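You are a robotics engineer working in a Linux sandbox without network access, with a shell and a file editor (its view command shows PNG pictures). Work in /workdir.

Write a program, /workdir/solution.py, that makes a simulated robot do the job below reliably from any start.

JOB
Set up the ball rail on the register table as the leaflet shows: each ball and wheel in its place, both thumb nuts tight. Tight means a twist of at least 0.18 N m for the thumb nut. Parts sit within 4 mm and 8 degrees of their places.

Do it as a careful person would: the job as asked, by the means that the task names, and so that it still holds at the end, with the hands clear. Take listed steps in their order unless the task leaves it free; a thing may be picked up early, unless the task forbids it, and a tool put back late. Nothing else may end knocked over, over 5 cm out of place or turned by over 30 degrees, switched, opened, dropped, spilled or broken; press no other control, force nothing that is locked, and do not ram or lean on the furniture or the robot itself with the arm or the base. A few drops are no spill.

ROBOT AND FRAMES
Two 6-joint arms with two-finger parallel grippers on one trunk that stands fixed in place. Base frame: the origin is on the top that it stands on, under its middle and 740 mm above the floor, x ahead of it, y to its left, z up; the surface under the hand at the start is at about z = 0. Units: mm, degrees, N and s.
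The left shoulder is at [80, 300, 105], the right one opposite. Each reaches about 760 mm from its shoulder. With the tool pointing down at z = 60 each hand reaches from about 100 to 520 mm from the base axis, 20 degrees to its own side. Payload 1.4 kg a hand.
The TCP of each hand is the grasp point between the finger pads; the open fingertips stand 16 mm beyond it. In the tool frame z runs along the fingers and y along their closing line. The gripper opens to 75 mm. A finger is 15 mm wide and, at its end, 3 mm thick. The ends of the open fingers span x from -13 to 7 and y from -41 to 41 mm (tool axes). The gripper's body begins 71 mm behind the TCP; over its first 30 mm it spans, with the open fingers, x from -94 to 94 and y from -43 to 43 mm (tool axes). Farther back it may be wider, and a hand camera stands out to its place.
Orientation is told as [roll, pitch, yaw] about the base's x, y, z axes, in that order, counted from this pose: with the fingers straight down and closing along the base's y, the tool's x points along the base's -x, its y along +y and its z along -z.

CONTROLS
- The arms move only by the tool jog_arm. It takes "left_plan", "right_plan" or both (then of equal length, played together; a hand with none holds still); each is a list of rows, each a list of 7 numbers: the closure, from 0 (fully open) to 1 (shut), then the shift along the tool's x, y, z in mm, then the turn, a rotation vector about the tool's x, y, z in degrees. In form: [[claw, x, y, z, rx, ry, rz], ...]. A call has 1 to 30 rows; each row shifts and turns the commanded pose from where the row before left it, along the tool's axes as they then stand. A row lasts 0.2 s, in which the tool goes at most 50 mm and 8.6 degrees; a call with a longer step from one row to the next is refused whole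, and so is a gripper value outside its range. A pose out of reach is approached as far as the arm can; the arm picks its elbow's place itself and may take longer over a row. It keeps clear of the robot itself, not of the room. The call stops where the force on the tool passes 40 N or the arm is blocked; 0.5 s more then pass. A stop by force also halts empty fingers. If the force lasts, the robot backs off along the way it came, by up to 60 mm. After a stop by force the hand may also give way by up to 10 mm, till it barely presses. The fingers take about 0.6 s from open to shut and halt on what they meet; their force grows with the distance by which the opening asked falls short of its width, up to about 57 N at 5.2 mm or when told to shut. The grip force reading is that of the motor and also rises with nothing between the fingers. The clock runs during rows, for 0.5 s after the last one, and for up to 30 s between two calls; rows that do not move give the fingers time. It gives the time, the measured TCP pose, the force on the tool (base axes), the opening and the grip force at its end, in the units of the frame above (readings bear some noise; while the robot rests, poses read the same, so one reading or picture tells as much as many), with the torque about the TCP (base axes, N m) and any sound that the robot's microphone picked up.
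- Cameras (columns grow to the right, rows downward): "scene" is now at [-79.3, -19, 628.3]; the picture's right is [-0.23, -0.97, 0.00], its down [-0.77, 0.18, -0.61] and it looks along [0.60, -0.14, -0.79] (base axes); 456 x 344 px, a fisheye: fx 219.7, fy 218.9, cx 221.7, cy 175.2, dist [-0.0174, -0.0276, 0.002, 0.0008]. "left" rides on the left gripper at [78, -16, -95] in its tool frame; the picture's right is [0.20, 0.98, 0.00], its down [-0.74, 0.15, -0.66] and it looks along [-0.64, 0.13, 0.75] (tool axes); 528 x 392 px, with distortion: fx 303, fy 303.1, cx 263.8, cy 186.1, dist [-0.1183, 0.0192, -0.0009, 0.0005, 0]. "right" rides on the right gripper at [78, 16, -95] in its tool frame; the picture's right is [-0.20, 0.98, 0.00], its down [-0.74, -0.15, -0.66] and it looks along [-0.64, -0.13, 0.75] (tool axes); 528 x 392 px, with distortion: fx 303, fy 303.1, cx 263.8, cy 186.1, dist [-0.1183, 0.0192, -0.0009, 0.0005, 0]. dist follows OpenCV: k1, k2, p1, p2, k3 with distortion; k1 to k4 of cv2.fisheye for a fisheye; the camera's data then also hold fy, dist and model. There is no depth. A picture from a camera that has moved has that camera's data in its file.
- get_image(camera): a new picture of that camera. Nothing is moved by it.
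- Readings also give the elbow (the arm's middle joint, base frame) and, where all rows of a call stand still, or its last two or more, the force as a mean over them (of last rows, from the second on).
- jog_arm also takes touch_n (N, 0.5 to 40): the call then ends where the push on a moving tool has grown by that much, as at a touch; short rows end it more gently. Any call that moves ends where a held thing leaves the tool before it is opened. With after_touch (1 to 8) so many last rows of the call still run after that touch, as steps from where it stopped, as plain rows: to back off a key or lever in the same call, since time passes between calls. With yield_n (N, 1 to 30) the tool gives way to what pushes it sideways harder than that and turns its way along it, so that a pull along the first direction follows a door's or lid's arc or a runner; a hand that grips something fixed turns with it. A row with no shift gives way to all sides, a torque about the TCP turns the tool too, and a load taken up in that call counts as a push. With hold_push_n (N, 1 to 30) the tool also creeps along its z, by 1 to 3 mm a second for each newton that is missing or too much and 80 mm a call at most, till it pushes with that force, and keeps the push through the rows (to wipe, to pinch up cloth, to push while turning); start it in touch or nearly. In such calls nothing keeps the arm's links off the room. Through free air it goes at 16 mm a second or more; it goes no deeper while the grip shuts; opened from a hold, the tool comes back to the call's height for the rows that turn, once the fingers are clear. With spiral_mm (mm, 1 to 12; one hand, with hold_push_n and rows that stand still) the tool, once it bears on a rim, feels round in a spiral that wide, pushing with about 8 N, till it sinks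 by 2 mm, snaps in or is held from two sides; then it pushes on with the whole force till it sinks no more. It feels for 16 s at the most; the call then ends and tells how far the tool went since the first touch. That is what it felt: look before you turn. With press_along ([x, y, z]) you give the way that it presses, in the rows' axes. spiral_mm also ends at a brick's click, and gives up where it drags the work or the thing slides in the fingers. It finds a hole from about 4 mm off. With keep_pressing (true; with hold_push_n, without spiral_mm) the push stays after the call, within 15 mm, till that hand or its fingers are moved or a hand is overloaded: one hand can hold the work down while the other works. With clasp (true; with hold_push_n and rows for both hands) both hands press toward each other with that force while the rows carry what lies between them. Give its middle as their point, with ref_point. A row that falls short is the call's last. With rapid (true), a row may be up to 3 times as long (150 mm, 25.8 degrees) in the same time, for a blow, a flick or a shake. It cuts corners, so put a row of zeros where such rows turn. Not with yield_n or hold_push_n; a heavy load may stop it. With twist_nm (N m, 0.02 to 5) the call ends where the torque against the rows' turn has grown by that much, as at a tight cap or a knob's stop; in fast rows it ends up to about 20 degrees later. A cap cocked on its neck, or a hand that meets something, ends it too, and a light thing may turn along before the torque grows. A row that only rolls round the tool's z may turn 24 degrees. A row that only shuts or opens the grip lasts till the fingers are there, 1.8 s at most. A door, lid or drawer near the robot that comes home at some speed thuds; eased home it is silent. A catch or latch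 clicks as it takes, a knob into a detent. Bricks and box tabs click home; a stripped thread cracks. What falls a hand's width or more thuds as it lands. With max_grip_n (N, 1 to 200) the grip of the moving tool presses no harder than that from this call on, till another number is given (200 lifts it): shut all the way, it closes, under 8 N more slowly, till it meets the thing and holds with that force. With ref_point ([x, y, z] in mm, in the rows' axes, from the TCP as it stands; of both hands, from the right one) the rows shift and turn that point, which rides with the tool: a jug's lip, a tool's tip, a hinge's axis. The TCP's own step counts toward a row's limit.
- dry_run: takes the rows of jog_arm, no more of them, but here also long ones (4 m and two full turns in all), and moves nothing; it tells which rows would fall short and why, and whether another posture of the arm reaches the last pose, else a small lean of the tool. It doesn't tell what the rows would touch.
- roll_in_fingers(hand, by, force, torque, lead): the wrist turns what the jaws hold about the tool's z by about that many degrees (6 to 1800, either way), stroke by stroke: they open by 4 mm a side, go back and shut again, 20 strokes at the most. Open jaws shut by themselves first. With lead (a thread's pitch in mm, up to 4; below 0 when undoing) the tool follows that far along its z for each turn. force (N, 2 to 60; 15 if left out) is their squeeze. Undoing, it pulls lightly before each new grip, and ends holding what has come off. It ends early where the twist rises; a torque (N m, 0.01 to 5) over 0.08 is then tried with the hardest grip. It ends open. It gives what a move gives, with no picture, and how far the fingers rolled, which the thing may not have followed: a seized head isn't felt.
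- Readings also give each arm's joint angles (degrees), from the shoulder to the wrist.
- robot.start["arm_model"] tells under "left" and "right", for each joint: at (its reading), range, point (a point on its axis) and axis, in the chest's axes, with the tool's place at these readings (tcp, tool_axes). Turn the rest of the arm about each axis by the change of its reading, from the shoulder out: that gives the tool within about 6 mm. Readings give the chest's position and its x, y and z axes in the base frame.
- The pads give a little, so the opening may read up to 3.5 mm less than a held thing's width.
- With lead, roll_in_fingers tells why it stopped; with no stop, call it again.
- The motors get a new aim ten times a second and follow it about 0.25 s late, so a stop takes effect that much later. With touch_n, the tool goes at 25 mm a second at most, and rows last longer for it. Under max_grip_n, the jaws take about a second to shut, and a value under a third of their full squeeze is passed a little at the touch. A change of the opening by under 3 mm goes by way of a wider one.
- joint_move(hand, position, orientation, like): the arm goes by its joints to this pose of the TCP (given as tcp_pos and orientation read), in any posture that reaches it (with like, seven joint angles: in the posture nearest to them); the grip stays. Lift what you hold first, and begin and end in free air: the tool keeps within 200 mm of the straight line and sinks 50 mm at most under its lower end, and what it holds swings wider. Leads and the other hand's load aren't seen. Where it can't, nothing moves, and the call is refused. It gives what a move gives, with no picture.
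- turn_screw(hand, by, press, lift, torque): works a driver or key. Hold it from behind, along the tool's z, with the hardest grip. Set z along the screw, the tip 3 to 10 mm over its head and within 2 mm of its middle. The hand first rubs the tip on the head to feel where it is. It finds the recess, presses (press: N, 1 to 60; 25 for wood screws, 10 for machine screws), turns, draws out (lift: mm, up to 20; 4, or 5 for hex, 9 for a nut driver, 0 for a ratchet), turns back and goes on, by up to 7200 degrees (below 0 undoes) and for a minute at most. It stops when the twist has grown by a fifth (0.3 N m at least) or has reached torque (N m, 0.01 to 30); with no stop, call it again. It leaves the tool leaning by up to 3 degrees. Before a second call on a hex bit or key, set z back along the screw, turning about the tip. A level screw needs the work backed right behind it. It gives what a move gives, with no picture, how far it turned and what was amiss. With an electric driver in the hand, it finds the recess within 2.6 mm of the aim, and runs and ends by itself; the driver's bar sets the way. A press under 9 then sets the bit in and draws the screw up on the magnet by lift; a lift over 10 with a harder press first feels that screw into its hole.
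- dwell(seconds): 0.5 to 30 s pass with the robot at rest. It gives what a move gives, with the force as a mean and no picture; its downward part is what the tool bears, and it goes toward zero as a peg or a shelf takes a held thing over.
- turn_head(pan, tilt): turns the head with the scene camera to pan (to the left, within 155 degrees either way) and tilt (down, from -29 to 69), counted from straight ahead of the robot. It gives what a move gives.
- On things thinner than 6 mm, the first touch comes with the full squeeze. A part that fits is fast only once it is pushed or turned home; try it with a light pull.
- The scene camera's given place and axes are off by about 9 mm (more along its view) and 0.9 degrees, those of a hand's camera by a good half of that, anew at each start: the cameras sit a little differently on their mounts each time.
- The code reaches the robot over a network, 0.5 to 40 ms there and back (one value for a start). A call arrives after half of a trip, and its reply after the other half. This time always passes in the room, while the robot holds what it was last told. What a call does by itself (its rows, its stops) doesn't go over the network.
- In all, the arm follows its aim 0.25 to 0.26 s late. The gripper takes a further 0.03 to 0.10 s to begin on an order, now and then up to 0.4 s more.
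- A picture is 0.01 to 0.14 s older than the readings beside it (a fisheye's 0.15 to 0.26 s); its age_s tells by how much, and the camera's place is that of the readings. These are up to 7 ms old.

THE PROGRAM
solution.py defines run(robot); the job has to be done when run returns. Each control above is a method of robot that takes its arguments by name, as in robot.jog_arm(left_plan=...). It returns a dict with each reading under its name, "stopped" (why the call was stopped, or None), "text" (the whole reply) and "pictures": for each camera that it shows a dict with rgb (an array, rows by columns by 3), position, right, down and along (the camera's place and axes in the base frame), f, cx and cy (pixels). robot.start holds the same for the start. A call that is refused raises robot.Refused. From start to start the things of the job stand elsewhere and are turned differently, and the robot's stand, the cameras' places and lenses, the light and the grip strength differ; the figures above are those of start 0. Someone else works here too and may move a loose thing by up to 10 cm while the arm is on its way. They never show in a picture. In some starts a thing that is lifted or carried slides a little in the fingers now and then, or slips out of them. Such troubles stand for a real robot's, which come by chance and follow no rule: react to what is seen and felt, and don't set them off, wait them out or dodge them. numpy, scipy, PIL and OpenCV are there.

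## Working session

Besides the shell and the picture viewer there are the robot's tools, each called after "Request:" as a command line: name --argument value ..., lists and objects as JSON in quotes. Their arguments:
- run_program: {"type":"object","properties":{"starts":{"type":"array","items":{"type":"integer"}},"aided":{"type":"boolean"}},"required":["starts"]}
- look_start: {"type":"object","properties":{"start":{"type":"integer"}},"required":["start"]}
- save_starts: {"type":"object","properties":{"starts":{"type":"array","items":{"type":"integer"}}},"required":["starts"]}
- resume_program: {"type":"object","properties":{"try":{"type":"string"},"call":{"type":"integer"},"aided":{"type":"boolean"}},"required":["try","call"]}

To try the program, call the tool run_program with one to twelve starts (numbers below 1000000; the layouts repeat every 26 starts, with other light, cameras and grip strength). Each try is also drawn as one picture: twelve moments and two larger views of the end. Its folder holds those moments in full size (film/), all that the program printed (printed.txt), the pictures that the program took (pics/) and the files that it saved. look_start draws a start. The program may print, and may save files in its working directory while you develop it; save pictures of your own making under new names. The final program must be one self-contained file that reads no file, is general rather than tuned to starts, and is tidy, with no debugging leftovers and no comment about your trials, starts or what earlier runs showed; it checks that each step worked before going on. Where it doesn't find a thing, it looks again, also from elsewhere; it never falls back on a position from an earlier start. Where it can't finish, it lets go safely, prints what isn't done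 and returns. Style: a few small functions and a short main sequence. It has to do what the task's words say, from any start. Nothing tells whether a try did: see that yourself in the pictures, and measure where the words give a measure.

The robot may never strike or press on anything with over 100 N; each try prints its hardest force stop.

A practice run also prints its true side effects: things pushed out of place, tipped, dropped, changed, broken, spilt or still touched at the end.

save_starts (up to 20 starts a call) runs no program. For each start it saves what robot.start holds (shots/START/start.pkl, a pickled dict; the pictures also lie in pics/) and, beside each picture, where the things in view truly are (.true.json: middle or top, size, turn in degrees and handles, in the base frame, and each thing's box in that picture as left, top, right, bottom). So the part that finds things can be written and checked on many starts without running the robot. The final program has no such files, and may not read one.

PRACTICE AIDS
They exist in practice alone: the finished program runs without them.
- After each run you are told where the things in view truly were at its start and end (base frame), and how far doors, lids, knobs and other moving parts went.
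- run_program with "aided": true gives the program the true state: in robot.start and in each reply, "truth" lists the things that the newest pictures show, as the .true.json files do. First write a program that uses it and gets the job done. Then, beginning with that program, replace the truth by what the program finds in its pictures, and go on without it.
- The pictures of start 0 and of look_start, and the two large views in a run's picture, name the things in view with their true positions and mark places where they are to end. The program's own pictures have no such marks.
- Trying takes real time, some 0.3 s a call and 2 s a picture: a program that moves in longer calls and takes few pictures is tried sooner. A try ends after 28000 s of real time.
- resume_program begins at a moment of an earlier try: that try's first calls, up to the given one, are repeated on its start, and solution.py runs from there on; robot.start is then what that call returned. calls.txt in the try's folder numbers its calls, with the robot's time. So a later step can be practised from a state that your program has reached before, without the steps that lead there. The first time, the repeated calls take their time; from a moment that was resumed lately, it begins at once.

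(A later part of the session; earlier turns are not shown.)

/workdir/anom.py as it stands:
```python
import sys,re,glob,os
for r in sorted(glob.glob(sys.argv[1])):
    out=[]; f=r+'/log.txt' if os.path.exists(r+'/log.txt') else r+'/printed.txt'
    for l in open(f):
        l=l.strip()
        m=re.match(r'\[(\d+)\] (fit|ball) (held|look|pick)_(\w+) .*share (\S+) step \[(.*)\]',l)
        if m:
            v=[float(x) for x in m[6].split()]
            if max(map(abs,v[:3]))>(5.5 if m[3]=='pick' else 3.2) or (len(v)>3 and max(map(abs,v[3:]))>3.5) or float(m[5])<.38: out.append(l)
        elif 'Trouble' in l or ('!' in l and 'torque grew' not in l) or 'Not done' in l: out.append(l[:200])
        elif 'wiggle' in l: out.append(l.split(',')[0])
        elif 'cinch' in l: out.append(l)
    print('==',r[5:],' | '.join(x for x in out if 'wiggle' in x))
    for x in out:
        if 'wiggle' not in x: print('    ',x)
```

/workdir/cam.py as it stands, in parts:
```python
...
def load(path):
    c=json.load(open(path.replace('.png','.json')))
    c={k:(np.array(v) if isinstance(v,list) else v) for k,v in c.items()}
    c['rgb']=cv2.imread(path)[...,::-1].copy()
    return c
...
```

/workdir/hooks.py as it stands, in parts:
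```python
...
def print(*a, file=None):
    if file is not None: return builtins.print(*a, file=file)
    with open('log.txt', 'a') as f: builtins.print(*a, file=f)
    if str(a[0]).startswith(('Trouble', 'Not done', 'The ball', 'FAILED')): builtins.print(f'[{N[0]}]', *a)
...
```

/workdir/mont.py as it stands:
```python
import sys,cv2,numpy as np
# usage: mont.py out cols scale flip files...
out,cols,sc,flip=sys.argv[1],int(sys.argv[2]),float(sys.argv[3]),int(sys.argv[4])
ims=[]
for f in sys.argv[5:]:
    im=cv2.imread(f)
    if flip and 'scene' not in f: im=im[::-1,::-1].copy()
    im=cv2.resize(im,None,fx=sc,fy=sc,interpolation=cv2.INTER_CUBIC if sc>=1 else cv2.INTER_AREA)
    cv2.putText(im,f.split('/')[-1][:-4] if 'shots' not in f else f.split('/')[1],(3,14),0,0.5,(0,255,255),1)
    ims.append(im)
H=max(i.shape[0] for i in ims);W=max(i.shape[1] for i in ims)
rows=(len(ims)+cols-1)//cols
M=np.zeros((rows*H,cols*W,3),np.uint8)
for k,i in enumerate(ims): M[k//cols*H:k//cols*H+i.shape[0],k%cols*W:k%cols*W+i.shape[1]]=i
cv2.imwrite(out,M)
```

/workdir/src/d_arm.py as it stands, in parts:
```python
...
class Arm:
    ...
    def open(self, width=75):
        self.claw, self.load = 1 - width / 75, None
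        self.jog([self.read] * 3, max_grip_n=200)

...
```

```bash
cd /workdir && cat hooks.py && python3 anom.py 'runs/038*' | tail -40; awk -F'[][]' '$2>=200 && $2<=222' runs/038_start61/log.txt | cut -c1-220; echo ....; awk -F'[][]' '$2>=470 && $2<=510' runs/038_start61/log.txt | cut -c1-220
```

```text
# ================================================================ development hooks
import pickle, time, sys, traceback
np.set_printoptions(suppress=True, precision=2, linewidth=220)
N = [0]; LOG = []; T0 = time.time()
import builtins
def print(*a, file=None):
    if file is not None: return builtins.print(*a, file=file)
    with open('log.txt', 'a') as f: builtins.print(*a, file=f)
    if str(a[0]).startswith(('Trouble', 'Not done', 'The ball', 'FAILED')): builtins.print(f'[{N[0]}]', *a)
class Counted:
    def __init__(self, robot): self.robot, self.start, self.Refused = robot, robot.start, robot.Refused
    def __getattr__(self, name):
        def call(**a):
            N[0] += 1
            r = getattr(self.robot, name)(**a)
            for l in r['text'].split('\n'):
                if name != 'dry_run' and any(w in l for w in ('reach', 'stop', 'sound', 'heard', 'click', 'thud', 'roll', 'felt', 'sank', 'left the')) and not l.startswith(('stopped: None', 'stops so far')): print(f'   [{N[0]}] !', l[:400])
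            return r
        return call
_init = Cell.__init__
def init(self, robot): _init(self, Counted(robot))
Cell.__init__ = init
def checkpoint(cell, name):
    robot, cell.robot = cell.robot, None
    state = {k: v for k, v in cell.state.items() if k != 'pictures'}
    pickle.dump(dict(n=N[0], state=state, view=cell.view.__dict__, cell={k: v for k, v in cell.__dict__.items() if k not in ('arms', 'state', 'robot', 'view')and not isinstance(v,Kind)},
                     arms=[{**{k: v for k, v in a.__dict__.items() if k not in ('cell', 'linkage', 'load')}, 'load': a.load and a.load.name, 'sightings': a.linkage.sightings} for a in cell.arms]), open(f'cp_{name}.pkl', 'wb'))
    cell.robot = robot; print(f'#### checkpoint {name} call {N[0]} t={cell.state["time"]} real={time.time()-T0:.0f}')
def restore(robot, path):
    d = pickle.load(open(path, 'rb')); cell = Cell.__new__(Cell); cell.robot = Counted(robot); cell.view = Picture.__new__(Picture); cell.view.__dict__.update(d['view']); cell.state = {**d['state'], **robot.start}; cell.__dict__.update(d['cell']); cell.arms = []; N[0] = d['n']
    kinds = {k.name: k for k in globals().values() if isinstance(k, Kind)}
    for a in d['arms']:
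        arm = Arm.__new__(Arm); arm.cell = cell; arm.linkage = Linkage(cell.state['arm_model'][a['side']], cell.state['chest position'])
        arm.linkage.sightings = a.pop('sightings'); arm.__dict__.update(a); arm.load = kinds.get(a['load']); cell.arms.append(arm)
    return cell
_fit = fit
def fit(pic, outline, T, spread, pixels=0, degrees=0):
    r = _fit(pic, outline, T, spread, pixels, degrees)
    who = sys._getframe(1).f_code.co_name; who = sys._getframe(2).f_code.co_name + '_' + sys._getframe(1).f_locals['kind'].tone.split()[0] if who == 'measure' else who
    if who in ('<listcomp>', 'measure_held'): return r
    return report(pic, outline, T, r, who)
def report(pic, outline, T, r, who):
    print(f'   [{N[0]}] fit {who} n={len(outline)} share {r.share:.2f} step', step_of(inv(T) @ r.pose))
    im = (255 * (np.clip(pic.rgb, 0, 255) / 255) ** .75).astype(np.uint8)[..., ::-1].copy()
    im[pic.hidden > 0] = im[pic.hidden > 0] * 0.8 + np.array([30, 0, 0])
    im = cv2.resize(im, None, fx=1.5, fy=1.5, interpolation=cv2.INTER_CUBIC)
    p, uv, n, c, w = seen_edges(pic, outline, r.pose)
    if len(p):
        off, cl = find_edges(pic, uv, n, c, 2)
        for q, a, b in zip(uv, off, cl): cv2.circle(im, tuple(int(v) for v in np.round(((q + .5) * 1.5 - .5) * 8)), 7, (0, 255, 0) if abs(a) < 1 and b > .4 else (0, 0, 255), -1, cv2.LINE_AA, 3)
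    LOG.append(0); cv2.imwrite(f'f{N[0]:03d}_{len(LOG):03d}_{who}.jpg', im if pic.fisheye else im[::-1, ::-1])
    return r

_look = Arm.look
LOOKS = []
def look(self, *a, **k):
    try:
        pic = None; pic = _look(self, *a, **k); return pic
    finally:
        d = self.cell.state['pictures'][self.side]
        LOOKS.append(dict(n=N[0], side=self.side, data={**d, 'rgb': cv2.imencode('.png', d['rgb'])[1]}, pose=None if pic is None else pic.pose, mount=self.mount, tool=self.pose, width=float(self.reading('width')),
                          load=self.load and self.load.name, in_hand=self.in_hand, table=self.cell.table, who=sys._getframe(1).f_code.co_name))
        pickle.dump(LOOKS[-1], open(f'look{N[0]:03d}.pkl', 'wb'))
Arm.look = look

_fit_ball = fit_ball
def fit_ball(pic, kind, T, spread):
    r = _fit_ball(pic, kind, T, spread); who = sys._getframe(2).f_code.co_name + '_' + kind.tone
    print(f'   [{N[0]}] ball {who} share {r.share:.2f} step', (inv(T) @ r.pose)[:3, 3])
    im = (255 * (np.clip(pic.rgb, 0, 255) / 255) ** .75).astype(np.uint8)[..., ::-1].copy()
    im = cv2.resize(im, None, fx=1.5, fy=1.5, interpolation=cv2.INTER_CUBIC)
    for q in pic.project(circle(r.pose[:3, 3], 11, unit(r.pose[:3, 3] - pic.pose[:3, 3]))[0]): cv2.circle(im, tuple(int(v) for v in np.round(((q + .5) * 1.5 - .5) * 8)), 7, (0, 255, 255), -1, cv2.LINE_AA, 3)
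    LOG.append(0); cv2.imwrite(f'f{N[0]:03d}_{len(LOG):03d}_{who}.jpg', im[::-1, ::-1])
    return r
_go = Arm.go
def go(self, *goals, **a):
    try: _go(self, *goals, **a)
    finally:
        with open('moves.txt', 'a') as f:
            print(f'[{N[0]}] {self.side[0]} {sys._getframe(1).f_code.co_name}<{sys._getframe(2).f_code.co_name} goal', goals[-1][:3, 3].round(1), rotvec(goals[-1][:3, :3] @ DOWN).round(0), 'miss', offset(self.pose, goals[-1]).round(1), 'F', self.reading('ft_force'), 'w', self.reading('width'), file=f)
Arm.go = go

def traced(name, show):
    f = globals()[name]
    def g(*a, **k):
        r = f(*a, **k); print(f'   [{N[0]}] {name}', show(r, *a, **k)); return r
    globals()[name] = g
traced('choose_grip', lambda r, arm, pic, kind, T, goals: (arm.side, kind.name, T[:3, 3], 'lean %.0f roll %.0f' % (np.degrees(np.arccos(min(1, -r[2, 2]))), arm.roll(r))))
traced('in_place', lambda r, pic, kind, seat: (kind.name, bool(r)))
traced('wiggle', lambda r, arm: (arm.load.name, (arm.pose @ arm.in_hand)[:3, 3]))
traced('lower', lambda r, arm, seat, *rims: '')
traced('lack', lambda r, arm, seat: (round(float(r), 1), offset(seat, arm.pose @ arm.in_hand).round(1)))
traced('cinch', lambda r, arm, friction: (r, friction, arm.reading('moment')))
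_attempt = attempt
def attempt(cell, step, *a):
    r = _attempt(cell, step, *a); cell.done = getattr(cell, 'done', 0) + 1
    checkpoint(cell, str(cell.done)); return r
def resume(robot, path, done, until=99):
    cell = restore(robot, path); cell.done = done
    for step in STEPS[done:until]:
        if not attempt(cell, *step[1:]): print('FAILED', step[0]); break
    attempt(cell, clear_hands)

_held = measure_held
def measure_held(pic, kind, T):
    r = _held(pic, kind, T)
    if kind not in BALLS: report(pic, kind.outline, T, r, 'held_' + kind.tone.split()[0])
    return r
== 038_start61 [461] wiggle ('rubber wheel' | [467] wiggle ('rubber wheel' | [474] wiggle ('rubber wheel' | [484] wiggle ('rubber wheel' | [492] wiggle ('rubber wheel'
     [34] fit held_blue n=1224 share 0.65 step [-0.06  0.11 -4.92  0.09 -0.49  0.03]
     [214] fit held_yellow n=660 share 0.29 step [-10.49 -14.01   1.46   0.48  14.31  -1.04]
     Trouble: the keeper bar is not where it was in the fingers
     [335] cinch (True, np.float64(0.07), array([ 0.08, -0.04,  0.53]))
     [435] cinch (True, np.float64(0.06), array([-0.36,  0.36,  0.48]))
     Trouble: the right hand does not get to [262. 121.  69.]
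     [502] fit held_black n=74 share 0.91 step [-0.43  0.01 -8.06  0.11  0.   -0.03]
     Trouble: no rubber wheel is to be seen
     Trouble: no rubber wheel is to be seen
     Trouble: no rubber wheel is to be seen
     Trouble: no rubber wheel is to be seen
     Trouble: no rubber wheel is to be seen
     Not done: rubber wheel in the left fork; brush wheel in the right fork
== 038_start62 
     [335] cinch (True, 0.05, array([0.11, 0.  , 0.45]))
     [419] cinch (True, np.float64(0.08), array([-0.26,  0.35,  0.52]))
== 038_start64 [45] wiggle ('ball rail' | [345] wiggle ('thumb nut' | [352] wiggle ('thumb nut' | [358] wiggle ('thumb nut' | [365] wiggle ('thumb nut' | [371] wiggle ('thumb nut' | [379] wiggle ('thumb nut'
     [315] cinch (True, np.float64(0.06), array([0.23, 0.06, 0.5 ]))
     [449] cinch (True, np.float64(0.08), array([-0.36,  0.49,  0.67]))
== 038_start65 [223] wiggle ('keeper bar'
     [310] cinch (True, np.float64(0.08), array([0.45, 0.17, 0.58]))
     [408] cinch (True, 0.05, array([-0.26, -0.04,  0.52]))
== 038_start66 [47] wiggle ('ball rail'
     [70] ! stopped in row 3 (left hand): the held thing left the tool; the commanded pose is now the measured one
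     [109] ! stopped in row 3 (right hand): the held thing left the tool; the commanded pose is now the measured one
     [309] cinch (True, np.float64(0.07), array([0.35, 0.57, 0.52]))
     [403] cinch (True, np.float64(0.06), array([-0.4 ,  0.5 ,  0.55]))
== 038_start67 [250] wiggle ('thumb nut' | [452] wiggle ('rubber wheel'
     [311] cinch (True, 0.05, array([-0.16, -0.1 ,  0.51]))
     [419] cinch (True, np.float64(0.06), array([-0.31,  0.42,  0.53]))
== 038_start68 [252] wiggle ('thumb nut'
     [319] cinch (True, 0.05, array([-0.39, -0.32,  0.51]))
     [399] cinch (True, np.float64(0.06), array([-0.32,  0.7 ,  0.47]))
== 038_start69 [266] wiggle ('thumb nut' | [271] wiggle ('thumb nut'
     Trouble: the ball rail has been moved
     [209] fit pick_yellow n=660 share 0.57 step [ 5.53  8.37 -2.35  0.81 -0.83 -0.25]
     Trouble: the keeper bar has been moved
     [337] cinch (True, 0.05, array([-0.13, -0.02,  0.5 ]))
     [437] cinch (True, 0.05, array([ 0.09, -0.1 ,  0.49]))
   [202] fit sight n=1772 share 0.57 step [-0.01 -0.57 -0.69 -0.08  0.12 -0.04]
   [202] fit examine_yellow n=660 share 0.95 step [-11.04   0.19   5.85  -0.04   0.73  -0.07]
   [202] fit examine_yellow n=660 share 0.81 step [-0.09 -0.    0.09 -0.11  0.19 -0.01]
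   [202] fit examine_yellow n=660 share 0.88 step [-0.07 -0.    0.17 -0.06  0.06  0.01]
   [203] choose_grip ('left', 'keeper bar', array([294.96, 242.19,  11.85]), 'lean 1 roll 14')
   [206] fit sight n=1772 share 0.60 step [ 0.1   0.66 -0.06  0.08 -0.14 -0.06]
   [206] fit pick_yellow n=660 share 0.97 step [-0.41  0.12 -0.22  0.08  0.06  0.31]
   [206] fit pick_yellow n=660 share 0.82 step [ 0.02  0.   -0.03  0.07  0.01 -0.  ]
   [206] fit pick_yellow n=660 share 0.90 step [ 0.01  0.01 -0.05  0.14 -0.09 -0.02]
   [212] fit held_yellow n=660 share 0.91 step [-0.08  0.18  0.17  0.27  0.02 -0.18]
   [212] fit sight n=1772 share 0.56 step [-0.42 -0.12  0.07  0.03 -0.07 -0.21]
   [214] fit held_yellow n=660 share 0.29 step [-10.49 -14.01   1.46   0.48  14.31  -1.04]
   [222] fit sight n=1772 share 0.72 step [-0.43  0.34 -0.18 -0.03  0.07 -0.02]
   [222] fit in_place_yellow n=660 share 0.13 step [ 4.22 -2.88  0.37  0.06 -0.03  0.26]
   [222] fit in_place_yellow n=660 share 0.12 step [-0.65  0.42  0.84 -0.02  0.42 -0.54]
   [222] fit in_place_yellow n=660 share 0.12 step [-0.7   0.83  1.45 -0.03  0.43 -0.26]
   [222] in_place ('keeper bar', False)
....
   [471] fit sight n=2160 share 0.52 step [-0.82  0.52  0.41  0.05  0.07 -0.12]
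   [473] lack (7.9, array([ 0.2, -0. ,  7.9,  0. , -0.2, -0. ]))
   [474] wiggle ('rubber wheel', array([264.7 , 126.95,  41.37]))
   [474] lack (7.4, array([-0.3, -0.1,  7.4,  0. , -0.3, -0.1]))
   [478] fit sight n=2160 share 0.51 step [-0.18  0.56  0.2   0.08  0.   -0.18]
   [483] lack (11.9, array([ 1.4, -0.5, 11.9,  0.4,  0.1, -0.1]))
   [484] wiggle ('rubber wheel', array([266.19, 126.6 ,  42.25]))
   [484] lack (8.3, array([ 1.2, -0.4,  8.3,  0.2,  0.1, -0.1]))
   [488] fit sight n=2160 share 0.50 step [-0.4   0.88  0.52  0.1   0.03 -0.15]
   [491] lack (11.0, array([-0.6,  0.4, 11. ,  0.2, -0.5, -0.2]))
   [492] wiggle ('rubber wheel', array([263.9 , 127.39,  44.2 ]))
   [492] lack (10.2, array([-1.1,  0.4, 10.2,  0.4, -0.1, -0.1]))
   [496] fit sight n=2160 share 0.50 step [-1.01  0.09 -0.27 -0.01  0.1  -0.07]
   [502] fit held_black n=74 share 0.91 step [-0.43  0.01 -8.06  0.11  0.   -0.03]
   [502] fit sight n=2160 share 0.51 step [-0.04  0.12  0.24  0.26  0.03 -0.08]
```

```bash
cd /workdir && awk -F'[][]' '$2>=436 && $2<=472' runs/038_start61/log.txt | cut -c1-200; awk -F'[][]' '$2>=440 && $2<=510' runs/038_start61/moves.txt | cut -c1-220; ls runs/038_start61 | grep -E '^f(21[0-9]|22[0-9]|44|45|46|47|48|49|50)' | tr '\n' ' '
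```

```text
   [439] fit sight n=2160 share 0.54 step [-0.71  0.54 -0.16  0.05  0.03  0.31]
   [439] fit in_place_black n=154 share 0.76 step [-0.52 -0.07  0.45  0.53 -0.1  -0.  ]
   [439] in_place ('thumb nut', True)
   [441] fit examine_black n=74 share 0.91 step [ 0.84  0.73 -0.03  0.55 -0.   -0.04]
   [442] choose_grip ('right', 'rubber wheel', array([ 363.27, -239.16,   21.97]), 'lean 1 roll 79')
   [445] fit sight n=2160 share 0.52 step [0.25 0.54 0.32 0.09 0.05 0.13]
   [445] fit pick_black n=74 share 0.80 step [-0.49  0.36  0.19  1.71 -0.    1.54]
   [451] fit held_black n=74 share 0.95 step [-0.52 -0.28  0.44  0.05  0.    0.1 ]
   [451] fit sight n=2160 share 0.66 step [-0.95  1.55 -0.5   0.14  0.   -0.08]
   [453] fit sight n=2160 share 0.52 step [-0.07  0.26  0.27  0.04 -0.04  0.04]
   [454] lack (16.1, array([-0.2, -0.7, 16.1, -0.3,  0.1, -0.3]))
   [454] lack (16.1, array([-0.2, -0.7, 16.1, -0.3,  0.1, -0.3]))
   [457] fit sight n=2160 share 0.51 step [ 0.18  0.05  0.12  0.06 -0.09 -0.23]
   [460] lack (7.5, array([-0.3, -1.1,  7.5,  0.3, -0.2, -0.2]))
   [461] wiggle ('rubber wheel', array([264.18, 126.22,  41.57]))
   [461] lack (7.6, array([-0.8, -0.8,  7.6,  0.4, -0. ,  0.2]))
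   [464] fit sight n=2160 share 0.49 step [ 0.48  0.05  0.56  0.07 -0.13 -0.1 ]
   [466] lack (7.9, array([ 1.3, -1.2,  7.9,  0.5, -0.2,  0. ]))
   [467] wiggle ('rubber wheel', array([266.51, 125.9 ,  41.98]))
   [467] lack (8.0, array([ 1.5, -1.1,  8. ,  0.7, -0.2,  0.3]))
   [471] fit sight n=2160 share 0.52 step [-0.82  0.52  0.41  0.05  0.07 -0.12]
[440] r travel<look_at goal [ 344.5 -238.2  100. ] [ 0.  0. 12.] miss [ 0.   0.1  0.7 -0.4  0.4 -0.2] F [-2.6 -1.2 -1.2] w 74.9
[443] r travel<pick goal [ 363.8 -239.2   81. ] [ 0.  0. 90.] miss [-0.2  0.2 -1.   0.1 -0.4  0.3] F [-0.9 -0.5  0.8] w 12.1
[446] r move<pick goal [ 364.6 -239.6   66.1] [ 2.  2. 91.] miss [ 0.4 -0.2 -0.6  0.1  0.4 -0.1] F [0.2 0.1 0.6] w 26.1
[447] r move<pick goal [ 363.8 -239.6   46.1] [ 2.  2. 91.] miss [-0.3  0.5 -0.7  0.2  0.3 -0.1] F [1.3 1.1 0.3] w 26.1
[449] r rise<pick goal [ 363.4 -239.    69. ] [ 2.  2. 92.] miss [ 1.2  1.3  3.5  0.2 -0.5 -0. ] F [-1.5  0.1 -0.3] w 13.3
[450] r travel<carry goal [265.  121.7 124.2] [ 13. -16.  89.] miss [-0.8 -0.1 -3.5  0.   0.4 -0.3] F [-1.3 -3.7 -2. ] w 13.3
[452] r move<pass_rim goal [264.7 122.2  88.3] [ 12. -12.  89.] miss [ 0.6 -0.3 -0.4  0.   0.   0.3] F [ 0.1 -1.   0. ] w 13.3
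[454] r pass_rim<lower goal [264.7 122.2  74.3] [ 12. -12.  89.] miss [ 0.2  0.5  2.3  0.3 -0.1  0.3] F [1.5 2.8 1. ] w 13.3
[455] r move<pass_rim goal [264.7 122.2  69.3] [ 12. -12.  89.] miss [ 0.1  0.5 -2.5  0.2 -0.2 -0.2] F [-0.3  0.8  1. ] w 13.3
[456] r settle<move goal [264.7 122.2  69.3] [ 12. -12.  89.] miss [ 0.5  0.9 -1.6 -0.2  0.1 -0.1] F [0.3 0.6 0.4] w 13.3
[458] r settle<pass_rim goal [264.7 122.2  69.3] [ 12. -12.  89.] miss [ 0.4  1.1 -1.2 -0.2  0.  -0.2] F [-0.5 -0.7  1. ] w 13.3
[459] r settle<pass_rim goal [264.7 122.2  69.3] [ 12. -12.  89.] miss [ 0.3  0.7  3.   0.8 -0.3  0.1] F [-0.8 -2.3 -0.5] w 13.3
[460] r pass_rim<lower goal [264.7 122.2  55.3] [ 12. -12.  89.] miss [ 0.4  1.2 -7.9 -0.3  0.2  0.2] F [ 0.  -1.4  4.5] w 13.3
[462] r pass_rim<lower goal [263.9 121.3  75.3] [ 12. -12.  89.] miss [-0.4  0.1  9.8  0.5 -0.1  0.1] F [-1.3 -3.2 -1.9] w 13.3
[463] r move<pass_rim goal [266.4 121.2  69.3] [ 12. -12.  89.] miss [ 0.8 -0.1  1.6  0.6 -0.2  0.1] F [ 2.   4.5 -0.8] w 13.3
[465] r settle<pass_rim goal [266.4 121.2  69.3] [ 12. -12.  89.] miss [ 0.5  0.3  2.2  0.3 -0.2  0.2] F [0.9 1.1 0.1] w 13.3
[466] r pass_rim<lower goal [266.4 121.2  55.3] [ 12. -12.  89.] miss [ 0.5  0.3 -8.3 -0.5  0.2 -0. ] F [1.6 1.7 3.2] w 13.3
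[468] r pass_rim<lower goal [266.2 120.9  75.7] [ 12. -13.  90.] miss [-0.9  0.3  7.6  0.4 -0.2  0.1] F [-3.4 -6.  -3.9] w 13.3
[469] r move<pass_rim goal [264.1 124.4  69.3] [ 12. -12.  89.] miss [-0.9  2.7  0.1  0.3  0.2  0.3] F [-3.4 -8.4 -4.2] w 13.3
[470] r settle<move goal [264.1 124.4  69.3] [ 12. -12.  89.] miss [-0.5  2.1 -0.2  0.8  0.   0. ] F [ 0.2 -4.2 -2.2] w 13.3
[472] r settle<pass_rim goal [264.1 124.4  69.3] [ 12. -12.  89.] miss [-0.4  2.2 -0.   0.6  0.2  0.1] F [-2.4 -9.4 -2.3] w 13.3
[473] r pass_rim<lower goal [264.1 124.4  55.3] [ 12. -12.  89.] miss [-0.7  2.2 -8.4 -0.   0.2  0. ] F [2.2 5.1 4.9] w 13.3
[475] r pass_rim<lower goal [264.3 122.2  75.2] [ 12. -12.  89.] miss [ 0.  -0.1  9.8  0.4 -0.3  0. ] F [-0.4 -3.6 -1.6] w 13.3
[476] r move<pass_rim goal [267.1 123.1  69.3] [ 12. -12.  89.] miss [ 2.   0.7  1.   0.7 -0.1 -0. ] F [3.7 5.4 1.4] w 13.3
[477] r settle<move goal [267.1 123.1  69.3] [ 12. -12.  89.] miss [ 1.4  1.1  1.5  0.3 -0.2  0. ] F [-1.8 -4.6 -2. ] w 13.3
[479] r settle<pass_rim goal [267.1 123.1  69.3] [ 12. -12.  89.] miss [ 0.4  1.3  0.1  0.2 -0.4  0.1] F [3.2 3.3 1.4] w 13.3
[480] r settle<pass_rim goal [267.1 123.1  69.3] [ 12. -12.  89.] miss [ 1.4  1.   0.8  0.3 -0.3 -0. ] F [ -4.6 -10.9  -3.6] w 13.3
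[481] r settle<pass_rim goal [267.1 123.1  69.3] [ 12. -12.  89.] miss [ 1.4  1.1  0.6  0.1 -0.3 -0. ] F [-1.  -2.4 -1.4] w 13.3
[482] r settle<pass_rim goal [267.1 123.1  69.3] [ 12. -12.  89.] miss [ 1.4  1.   0.5  0.2 -0.2  0. ] F [-1.9 -5.6 -1.6] w 13.3
[483] r pass_rim<lower goal [267.1 123.1  55.3] [ 12. -12.  89.] miss [  1.    1.5 -12.3  -0.4  -0.1   0.1] F [-1.7 -1.9  2.4] w 13.3
[485] r pass_rim<lower goal [265.9 121.8  76. ] [ 12. -12.  89.] miss [-0.5 -0.2  7.7  0.2 -0.2 -0.1] F [ 0.2 -0.9 -0.8] w 13.3
[486] r move<pass_rim goal [262.2 123.3  69.3] [ 12. -12.  89.] miss [-3.3  1.1  0.9  0.1 -0.   0.1] F [-1.  -4.7 -1.4] w 13.3
[487] r settle<move goal [262.2 123.3  69.3] [ 12. -12.  89.] miss [-2.8  0.8  0.9  0.3  0.3 -0.1] F [ 0.  -2.9 -1.6] w 13.3
[489] r settle<pass_rim goal [262.2 123.3  69.3] [ 12. -12.  89.] miss [-2.   0.6  0.8  0.6  0.8  0.1] F [ 0.3 -3.1  0.1] w 13.3
[490] r settle<pass_rim goal [262.2 123.3  69.3] [ 12. -12.  89.] miss [-1.7  0.9  0.8 -0.1  0.8  0.1] F [-0.6 -5.1 -2.4] w 13.3
[491] r pass_rim<lower goal [262.2 123.3  55.3] [ 12. -12.  89.] miss [ -1.7   0.7 -11.5  -0.2   0.5   0.2] F [ 2.1 -1.7  2.5] w 13.3
[493] r pass_rim<lower goal [263.5 122.5  78. ] [ 12. -12.  89.] miss [ 0.3 -0.9  6.4 -0.2 -0.   0. ] F [-0.7 -3.9  0.3] w 13.3
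[494] r move<pass_rim goal [262.  120.7  69.3] [ 12. -12.  89.] miss [-1.1 -3.5 -3.8 -0.9  0.3 -0. ] F [ -3.9 -10.6  -2.3] w 13.3
[495] r settle<move goal [262.  120.7  69.3] [ 12. -12.  89.] miss [  0.2 -21.4  -5.1  -4.8   0.5  -0.7] F [-0.6 -1.9 -0.5] w 13.3
[497] r settle<pass_rim goal [262.  120.7  69.3] [ 12. -12.  89.] miss [ -1.6 -12.9  -2.7  -3.    0.8  -0.6] F [3.6 8.8 2.5] w 13.3
[498] r settle<pass_rim goal [262.  120.7  69.3] [ 12. -12.  89.] miss [ -2.3 -10.6  -2.5  -2.8   0.5  -0.3] F [1.5 5.9 1.8] w 13.3
[499] r rise<clear_hands goal [264.3 131.3  96.9] [ 14. -14.  90.] miss [ 1.7 18.   5.2  4.9 -0.5  0.8] F [-0.6 -3.2 -2.1] w 13.3
[500] r rise<clear_hands goal [264.3 131.3  96.9] [ 14. -14.  90.] miss [ 2.9  2.5  3.6  1.2 -1.2  0.2] F [ 1.3  1.1 -0.9] w 13.3
[501] r travel<carry goal [ 363.6 -244.4  124.2] [ 14. -10.  91.] miss [-0.1 -0.6  2.6 -0.8  0.3 -0.3] F [-1.1  0.6 -0.4] w 12.9
[503] r move<set_down goal [ 363.8 -244.    67. ] [ 14. -10.  91.] miss [-1.5 -0.4 -2.3 -0.1  0.1  0.2] F [ 0.6 -0.4 -1. ] w 12.9
[504] r settle<move goal [ 363.8 -244.    67. ] [ 14. -10.  91.] miss [ 1.1  0.5  1.3  0.2 -0.5 -0.1] F [ 1.7  0.6 -0.1] w 12.9
[505] r set_down<clear_hands goal [ 363.8 -244.    50. ] [ 14. -10.  91.] miss [  0.7  -0.1 -13.6  -0.1   0.8   0.3] F [-0.2 -0.1  9.2] w 12.9
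[507] r move<let_go goal [ 365.  -252.8   86.9] [ 13. -10.  91.] miss [ 0.8 -1.2  5.1  0.1 -0.6 -0.2] F [-0.4 -0.1 -0.7] w 23.8
[509] r travel<park goal [ 290. -370.  115.] [0. 0. 0.] miss [-2.5 -0.  -0.2 -0.4  0.4 -0.2] F [0.2 1.3 0.4] w 74.9
f212_129_held_yellow.jpg f212_130_sight.jpg f214_131_held_yellow.jpg f222_132_sight.jpg f222_133_in_place_yellow.jpg f222_134_in_place_yellow.jpg f222_135_in_place_yellow.jpg f225_136_examine_yellow.jpg f225_137_examine_yellow.jpg f225_138_examine_yellow.jpg f229_139_pick_yellow.jpg f229_140_pick_yellow.jpg f229_141_pick_yellow.jpg f441_178_examine_black.jpg f445_179_sight.jpg f445_180_pick_black.jpg f451_181_held_black.jpg f451_182_sight.jpg f453_183_sight.jpg f457_184_sight.jpg f464_185_sight.jpg f471_186_sight.jpg f478_187_sight.jpg f488_188_sight.jpg f496_189_sight.jpg f502_190_held_black.jpg f502_191_sight.jpg 
```

```bash
cd /workdir && python3 mont.py v/a.png 3 0.8 0 runs/038_start61/f212_129_held_yellow.jpg runs/038_start61/f214_131_held_yellow.jpg runs/038_start61/f451_181_held_black.jpg runs/038_start61/f453_183_sight.jpg runs/038_start61/f457_184_sight.jpg runs/038_start61/f502_190_held_black.jpg; awk -F'[][]' '$2>=205 && $2<=226' runs/038_start61/moves.txt | cut -c1-220
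```

```text
[207] l move<pick goal [295.  242.3  48.1] [0. 1. 0.] miss [-0.6 -0.2 -0.3 -0.1 -0.1  0.1] F [ 0.8 -0.4  0.6] w 44.1
[208] l move<pick goal [294.8 242.3  28.1] [0. 1. 0.] miss [-0.4  0.   0.2  0.3  0.1 -0.3] F [-0.2  0.5  0.3] w 44.1
[210] l rise<pick goal [294.7 242.1  51.6] [-0.  1.  0.] miss [ 1.7 -0.6  3.1 -0.1 -0.4  0. ] F [ 0.3  0.6 -2. ] w 29.2
[211] l move<carry goal [292.7 242.7  68. ] [-0. -0.  0.] miss [-0.7 -0.1  0.8 -0.1 -0.1 -0.1] F [ 1.   0.1 -1.5] w 29.2
[213] l carry<put_bar goal [310.  317.   95.8] [-1. -0.  1.] miss [ 0.4  0.3 -1.7 -0.1  0.3  0.1] F [-1.1 -0.3 -0.4] w 0.0
[216] l move<let_go goal [309.1 316.9 132.6] [-1. -0.  1.] miss [ 0.3 -0.1  0.5 -0.   0.   0. ] F [-1.7 -0.1 -1.3] w 10.9
[218] l travel<park goal [290. 370. 115.] [0. 0. 0.] miss [-1.3  0.8  0.8  0.4  0.1 -0. ] F [ 0.1 -1.  -0.1] w 74.9
[221] r travel<look_at goal [252.7 -53.8 100. ] [ 0.  0. 52.] miss [-1.4 -1.2  0.9 -0.2 -0.   0.5] F [-2.4 -2.8 -1. ] w 74.9
[223] r travel<park goal [ 290. -370.  115.] [0. 0. 0.] miss [-0.7 -0.9 -1.1  0.4 -0.3 -0.4] F [-1.5  1.5 -1.6] w 74.9
[224] l travel<look_at goal [284.  285.3 100. ] [ 0.  0. -4.] miss [ 0.  -1.2 -0.4 -0.3 -0.   0. ] F [1.  0.2 1.1] w 74.9
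```

View /workdir/v/a.png

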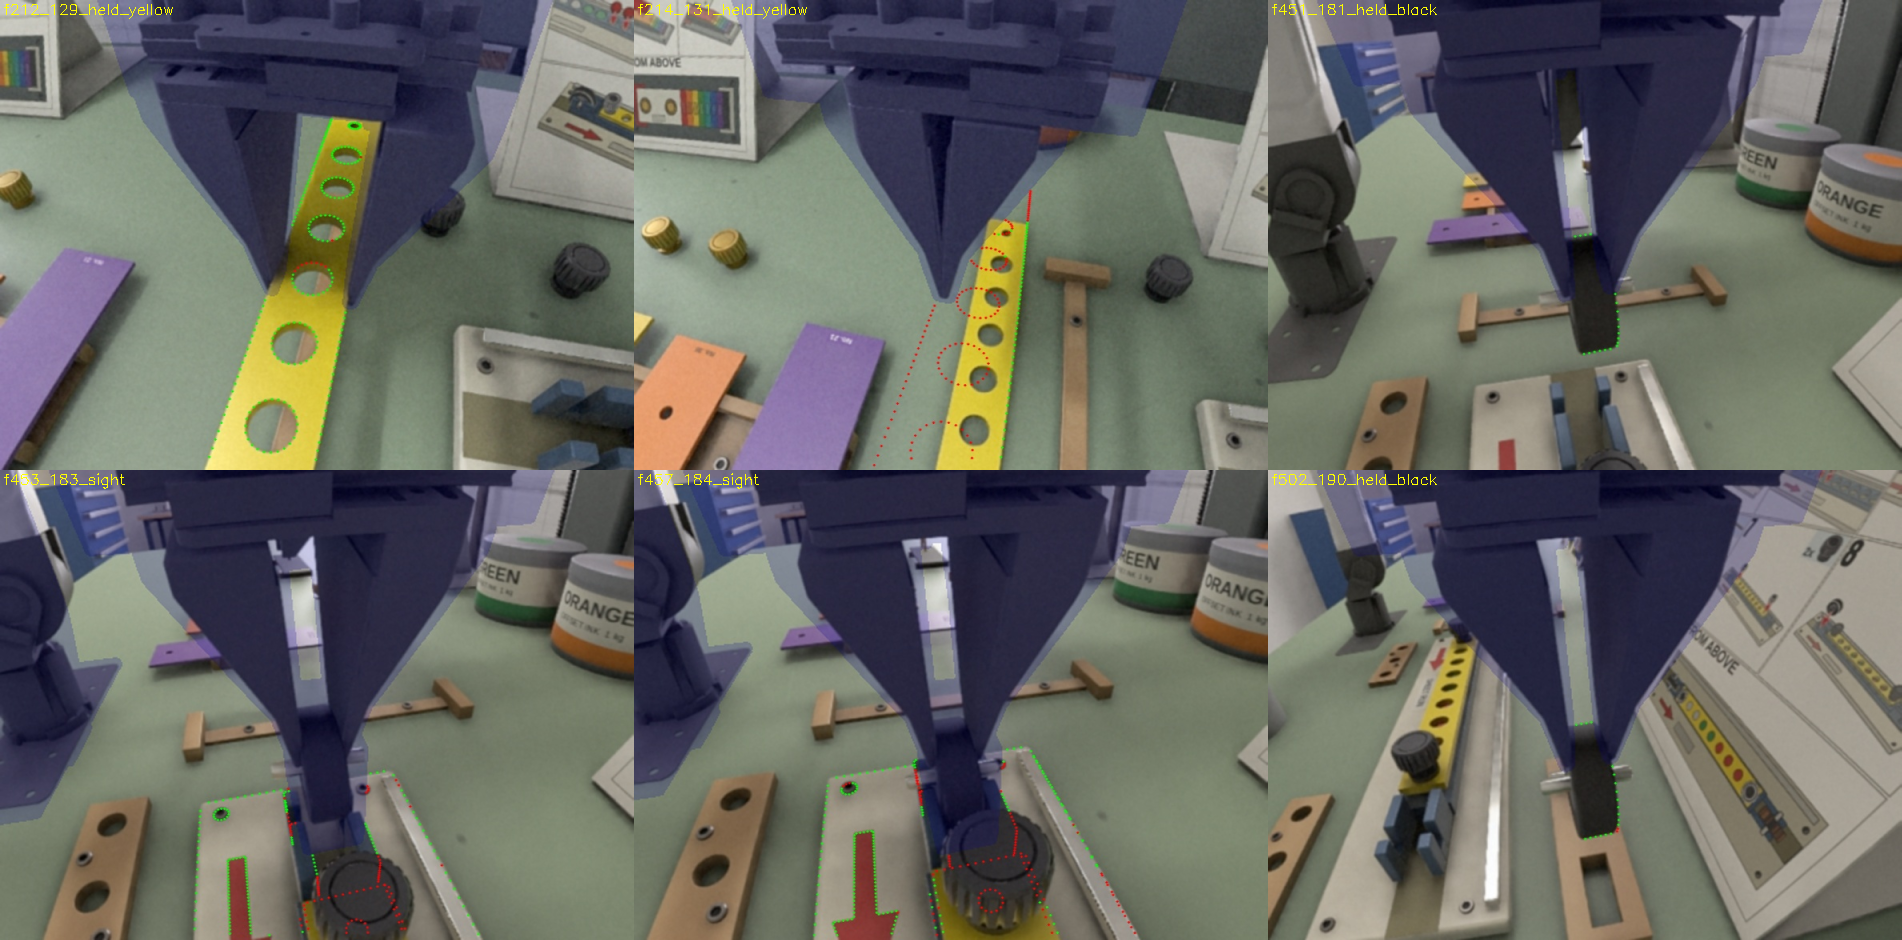

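```bash
cd /workdir && cat dl.py && cat > t20.py <<'EOF'
import pickle,cv2,numpy as np,sys
ims=[]
for n in (451,453,457,464,471,478,496,502):
    d=pickle.load(open(f'runs/038_start61/look{n:03d}.pkl','rb'))
    im=cv2.imdecode(d['data']['rgb'],1)[...,::-1]
    im=(255*(im/255.)**.7).astype(np.uint8)[::-1,::-1]
    im=cv2.resize(np.ascontiguousarray(im[150:350,190:350]),None,fx=3,fy=3,interpolation=cv2.INTER_CUBIC)
    cv2.putText(im,str(n),(5,20),0,0.7,(0,255,255),2); ims.append(im)
cv2.imwrite('v/a.png',np.vstack([np.hstack(ims[:4]),np.hstack(ims[4:])]))
EOF
python3 t20.py
```

```text
import pickle,glob,cv2,numpy as np,sys
exec(''.join(open(f).read() for f in sorted(glob.glob('/workdir/src/*.py'))))
np.set_printoptions(suppress=True,precision=2,linewidth=220)
def load_look(f):
    d=pickle.load(open(f,'rb')); data={**d['data'],'rgb':cv2.imdecode(d['data']['rgb'],1)}
    pic=Picture(data); pic.pose=d['mount']
    for part in hand_parts(d['width']): pic.hide(part)
    pic.pose=d['pose'] if d['pose'] is not None else d['tool']@d['mount']
    return pic,d
def show(pic,g=.75): return (255*(np.clip(pic.rgb,0,255)/255)**g).astype(np.uint8)[...,::-1].copy()
```

View /workdir/v/a.png

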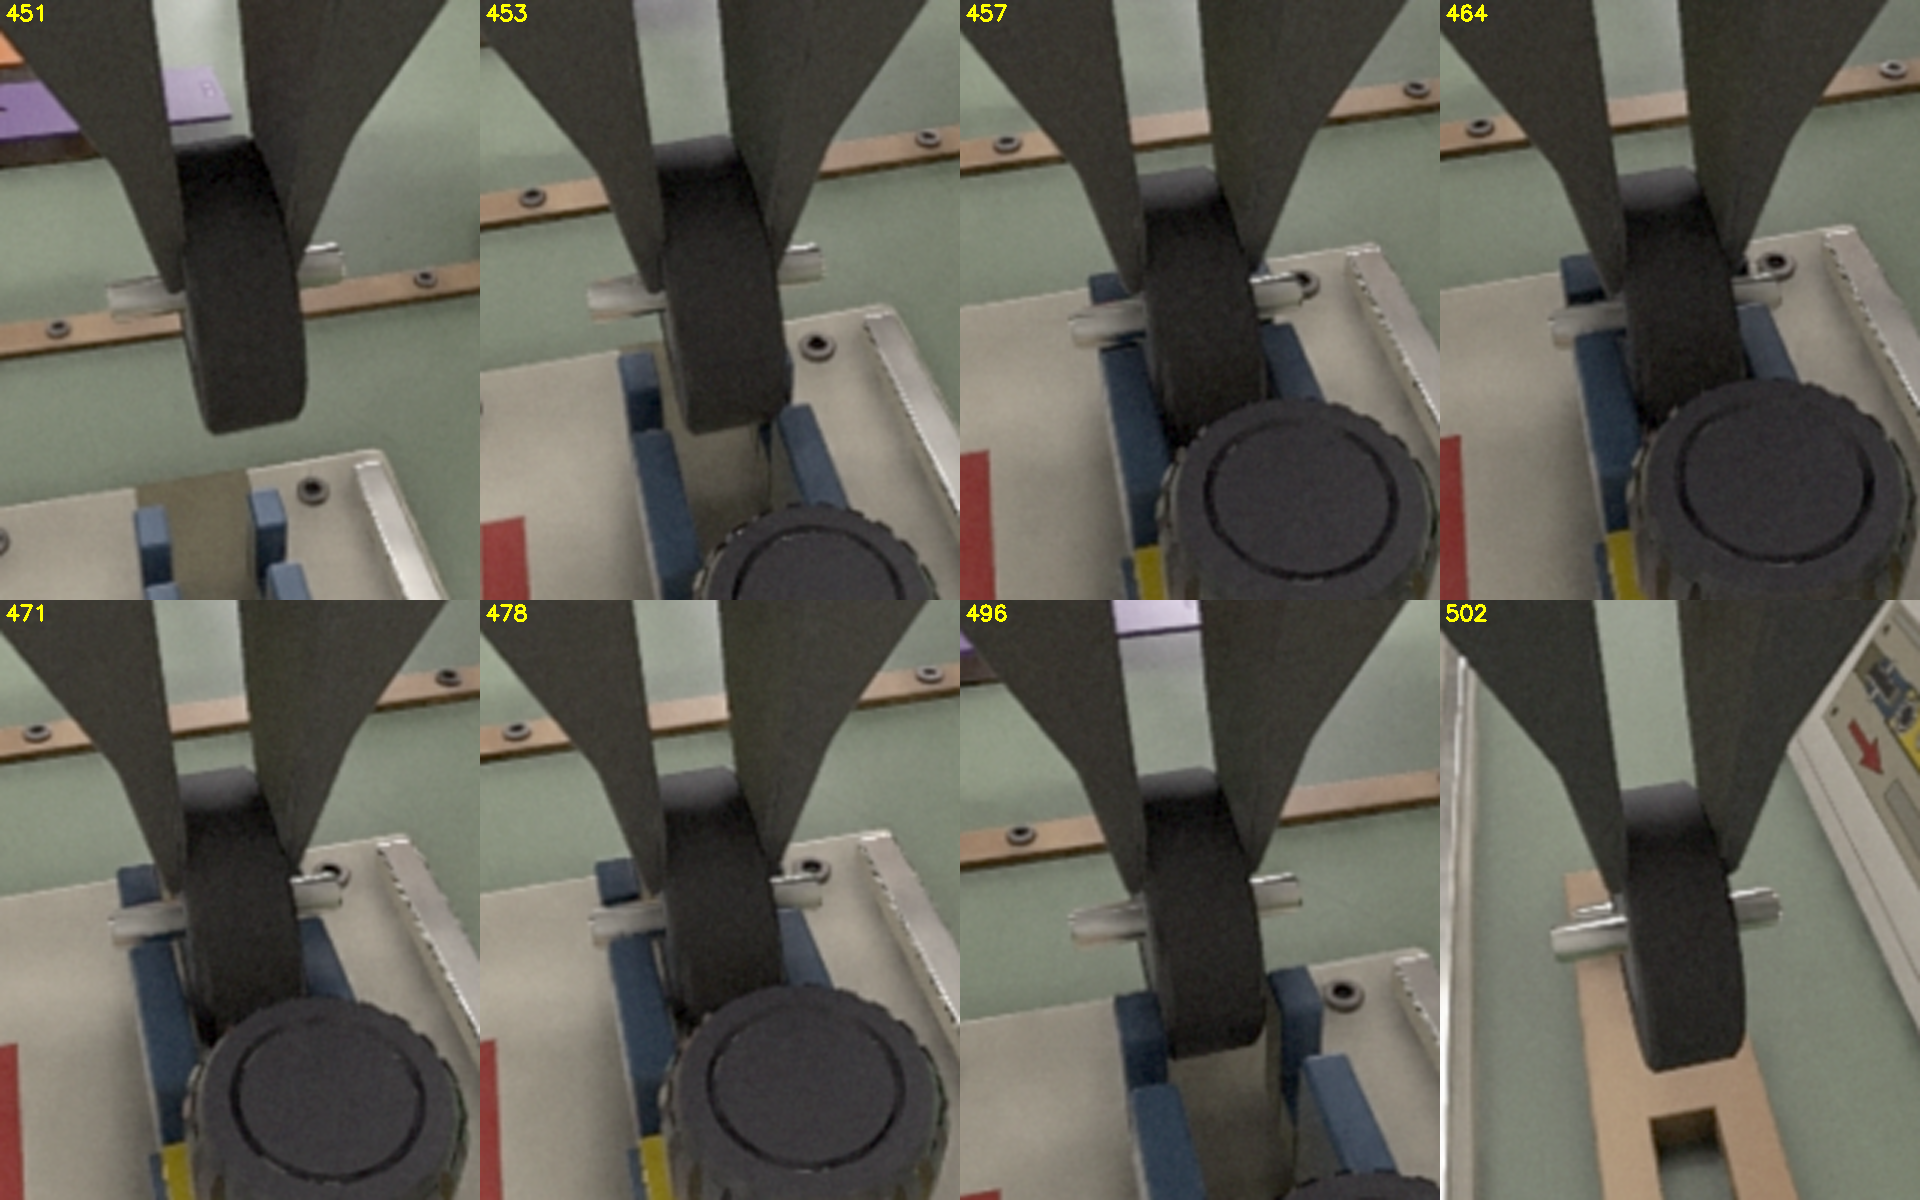

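```bash
cd /workdir && cat > t21.py <<'EOF'
import pickle,cv2,numpy as np,sys,glob
out=[]
for r in sorted(glob.glob('runs/03[3-8]_*')):
    for f in sorted(glob.glob(r+'/look*.pkl')):
        n=int(f[-7:-4])
        d=pickle.load(open(f,'rb'))
        if d['load'] and 'wheel' in d['load']:
            z=(d['tool']@d['in_hand'])[2,3]-34
            out.append((f,d['load'],d['side'],d['who'],round(z,1)))
pickle.dump(out,open('wheel_looks.pkl','wb'))
print(len(out))
low=[o for o in out if o[4]<20]
print(len(low))
rng=np.random.default_rng(0)
ims=[]
for i in rng.permutation(len(low))[:24]:
    d=pickle.load(open(low[i][0],'rb'))
    im=cv2.imdecode(d['data']['rgb'],1)[...,::-1]
    im=(255*(im/255.)**.7).astype(np.uint8)[::-1,::-1]
    im=cv2.resize(np.ascontiguousarray(im[160:330,185:345]),None,fx=2,fy=2,interpolation=cv2.INTER_CUBIC)
    cv2.putText(im,low[i][0][5:].replace('start','').replace('/look',' ')[:-4]+d['side'][0],(5,20),0,0.6,(0,255,255),2); ims.append(im)
cv2.imwrite('v/a.png',np.vstack([np.hstack(ims[i:i+6]) for i in range(0,24,6)]))
EOF
python3 t21.py
```

```text
166
57
```

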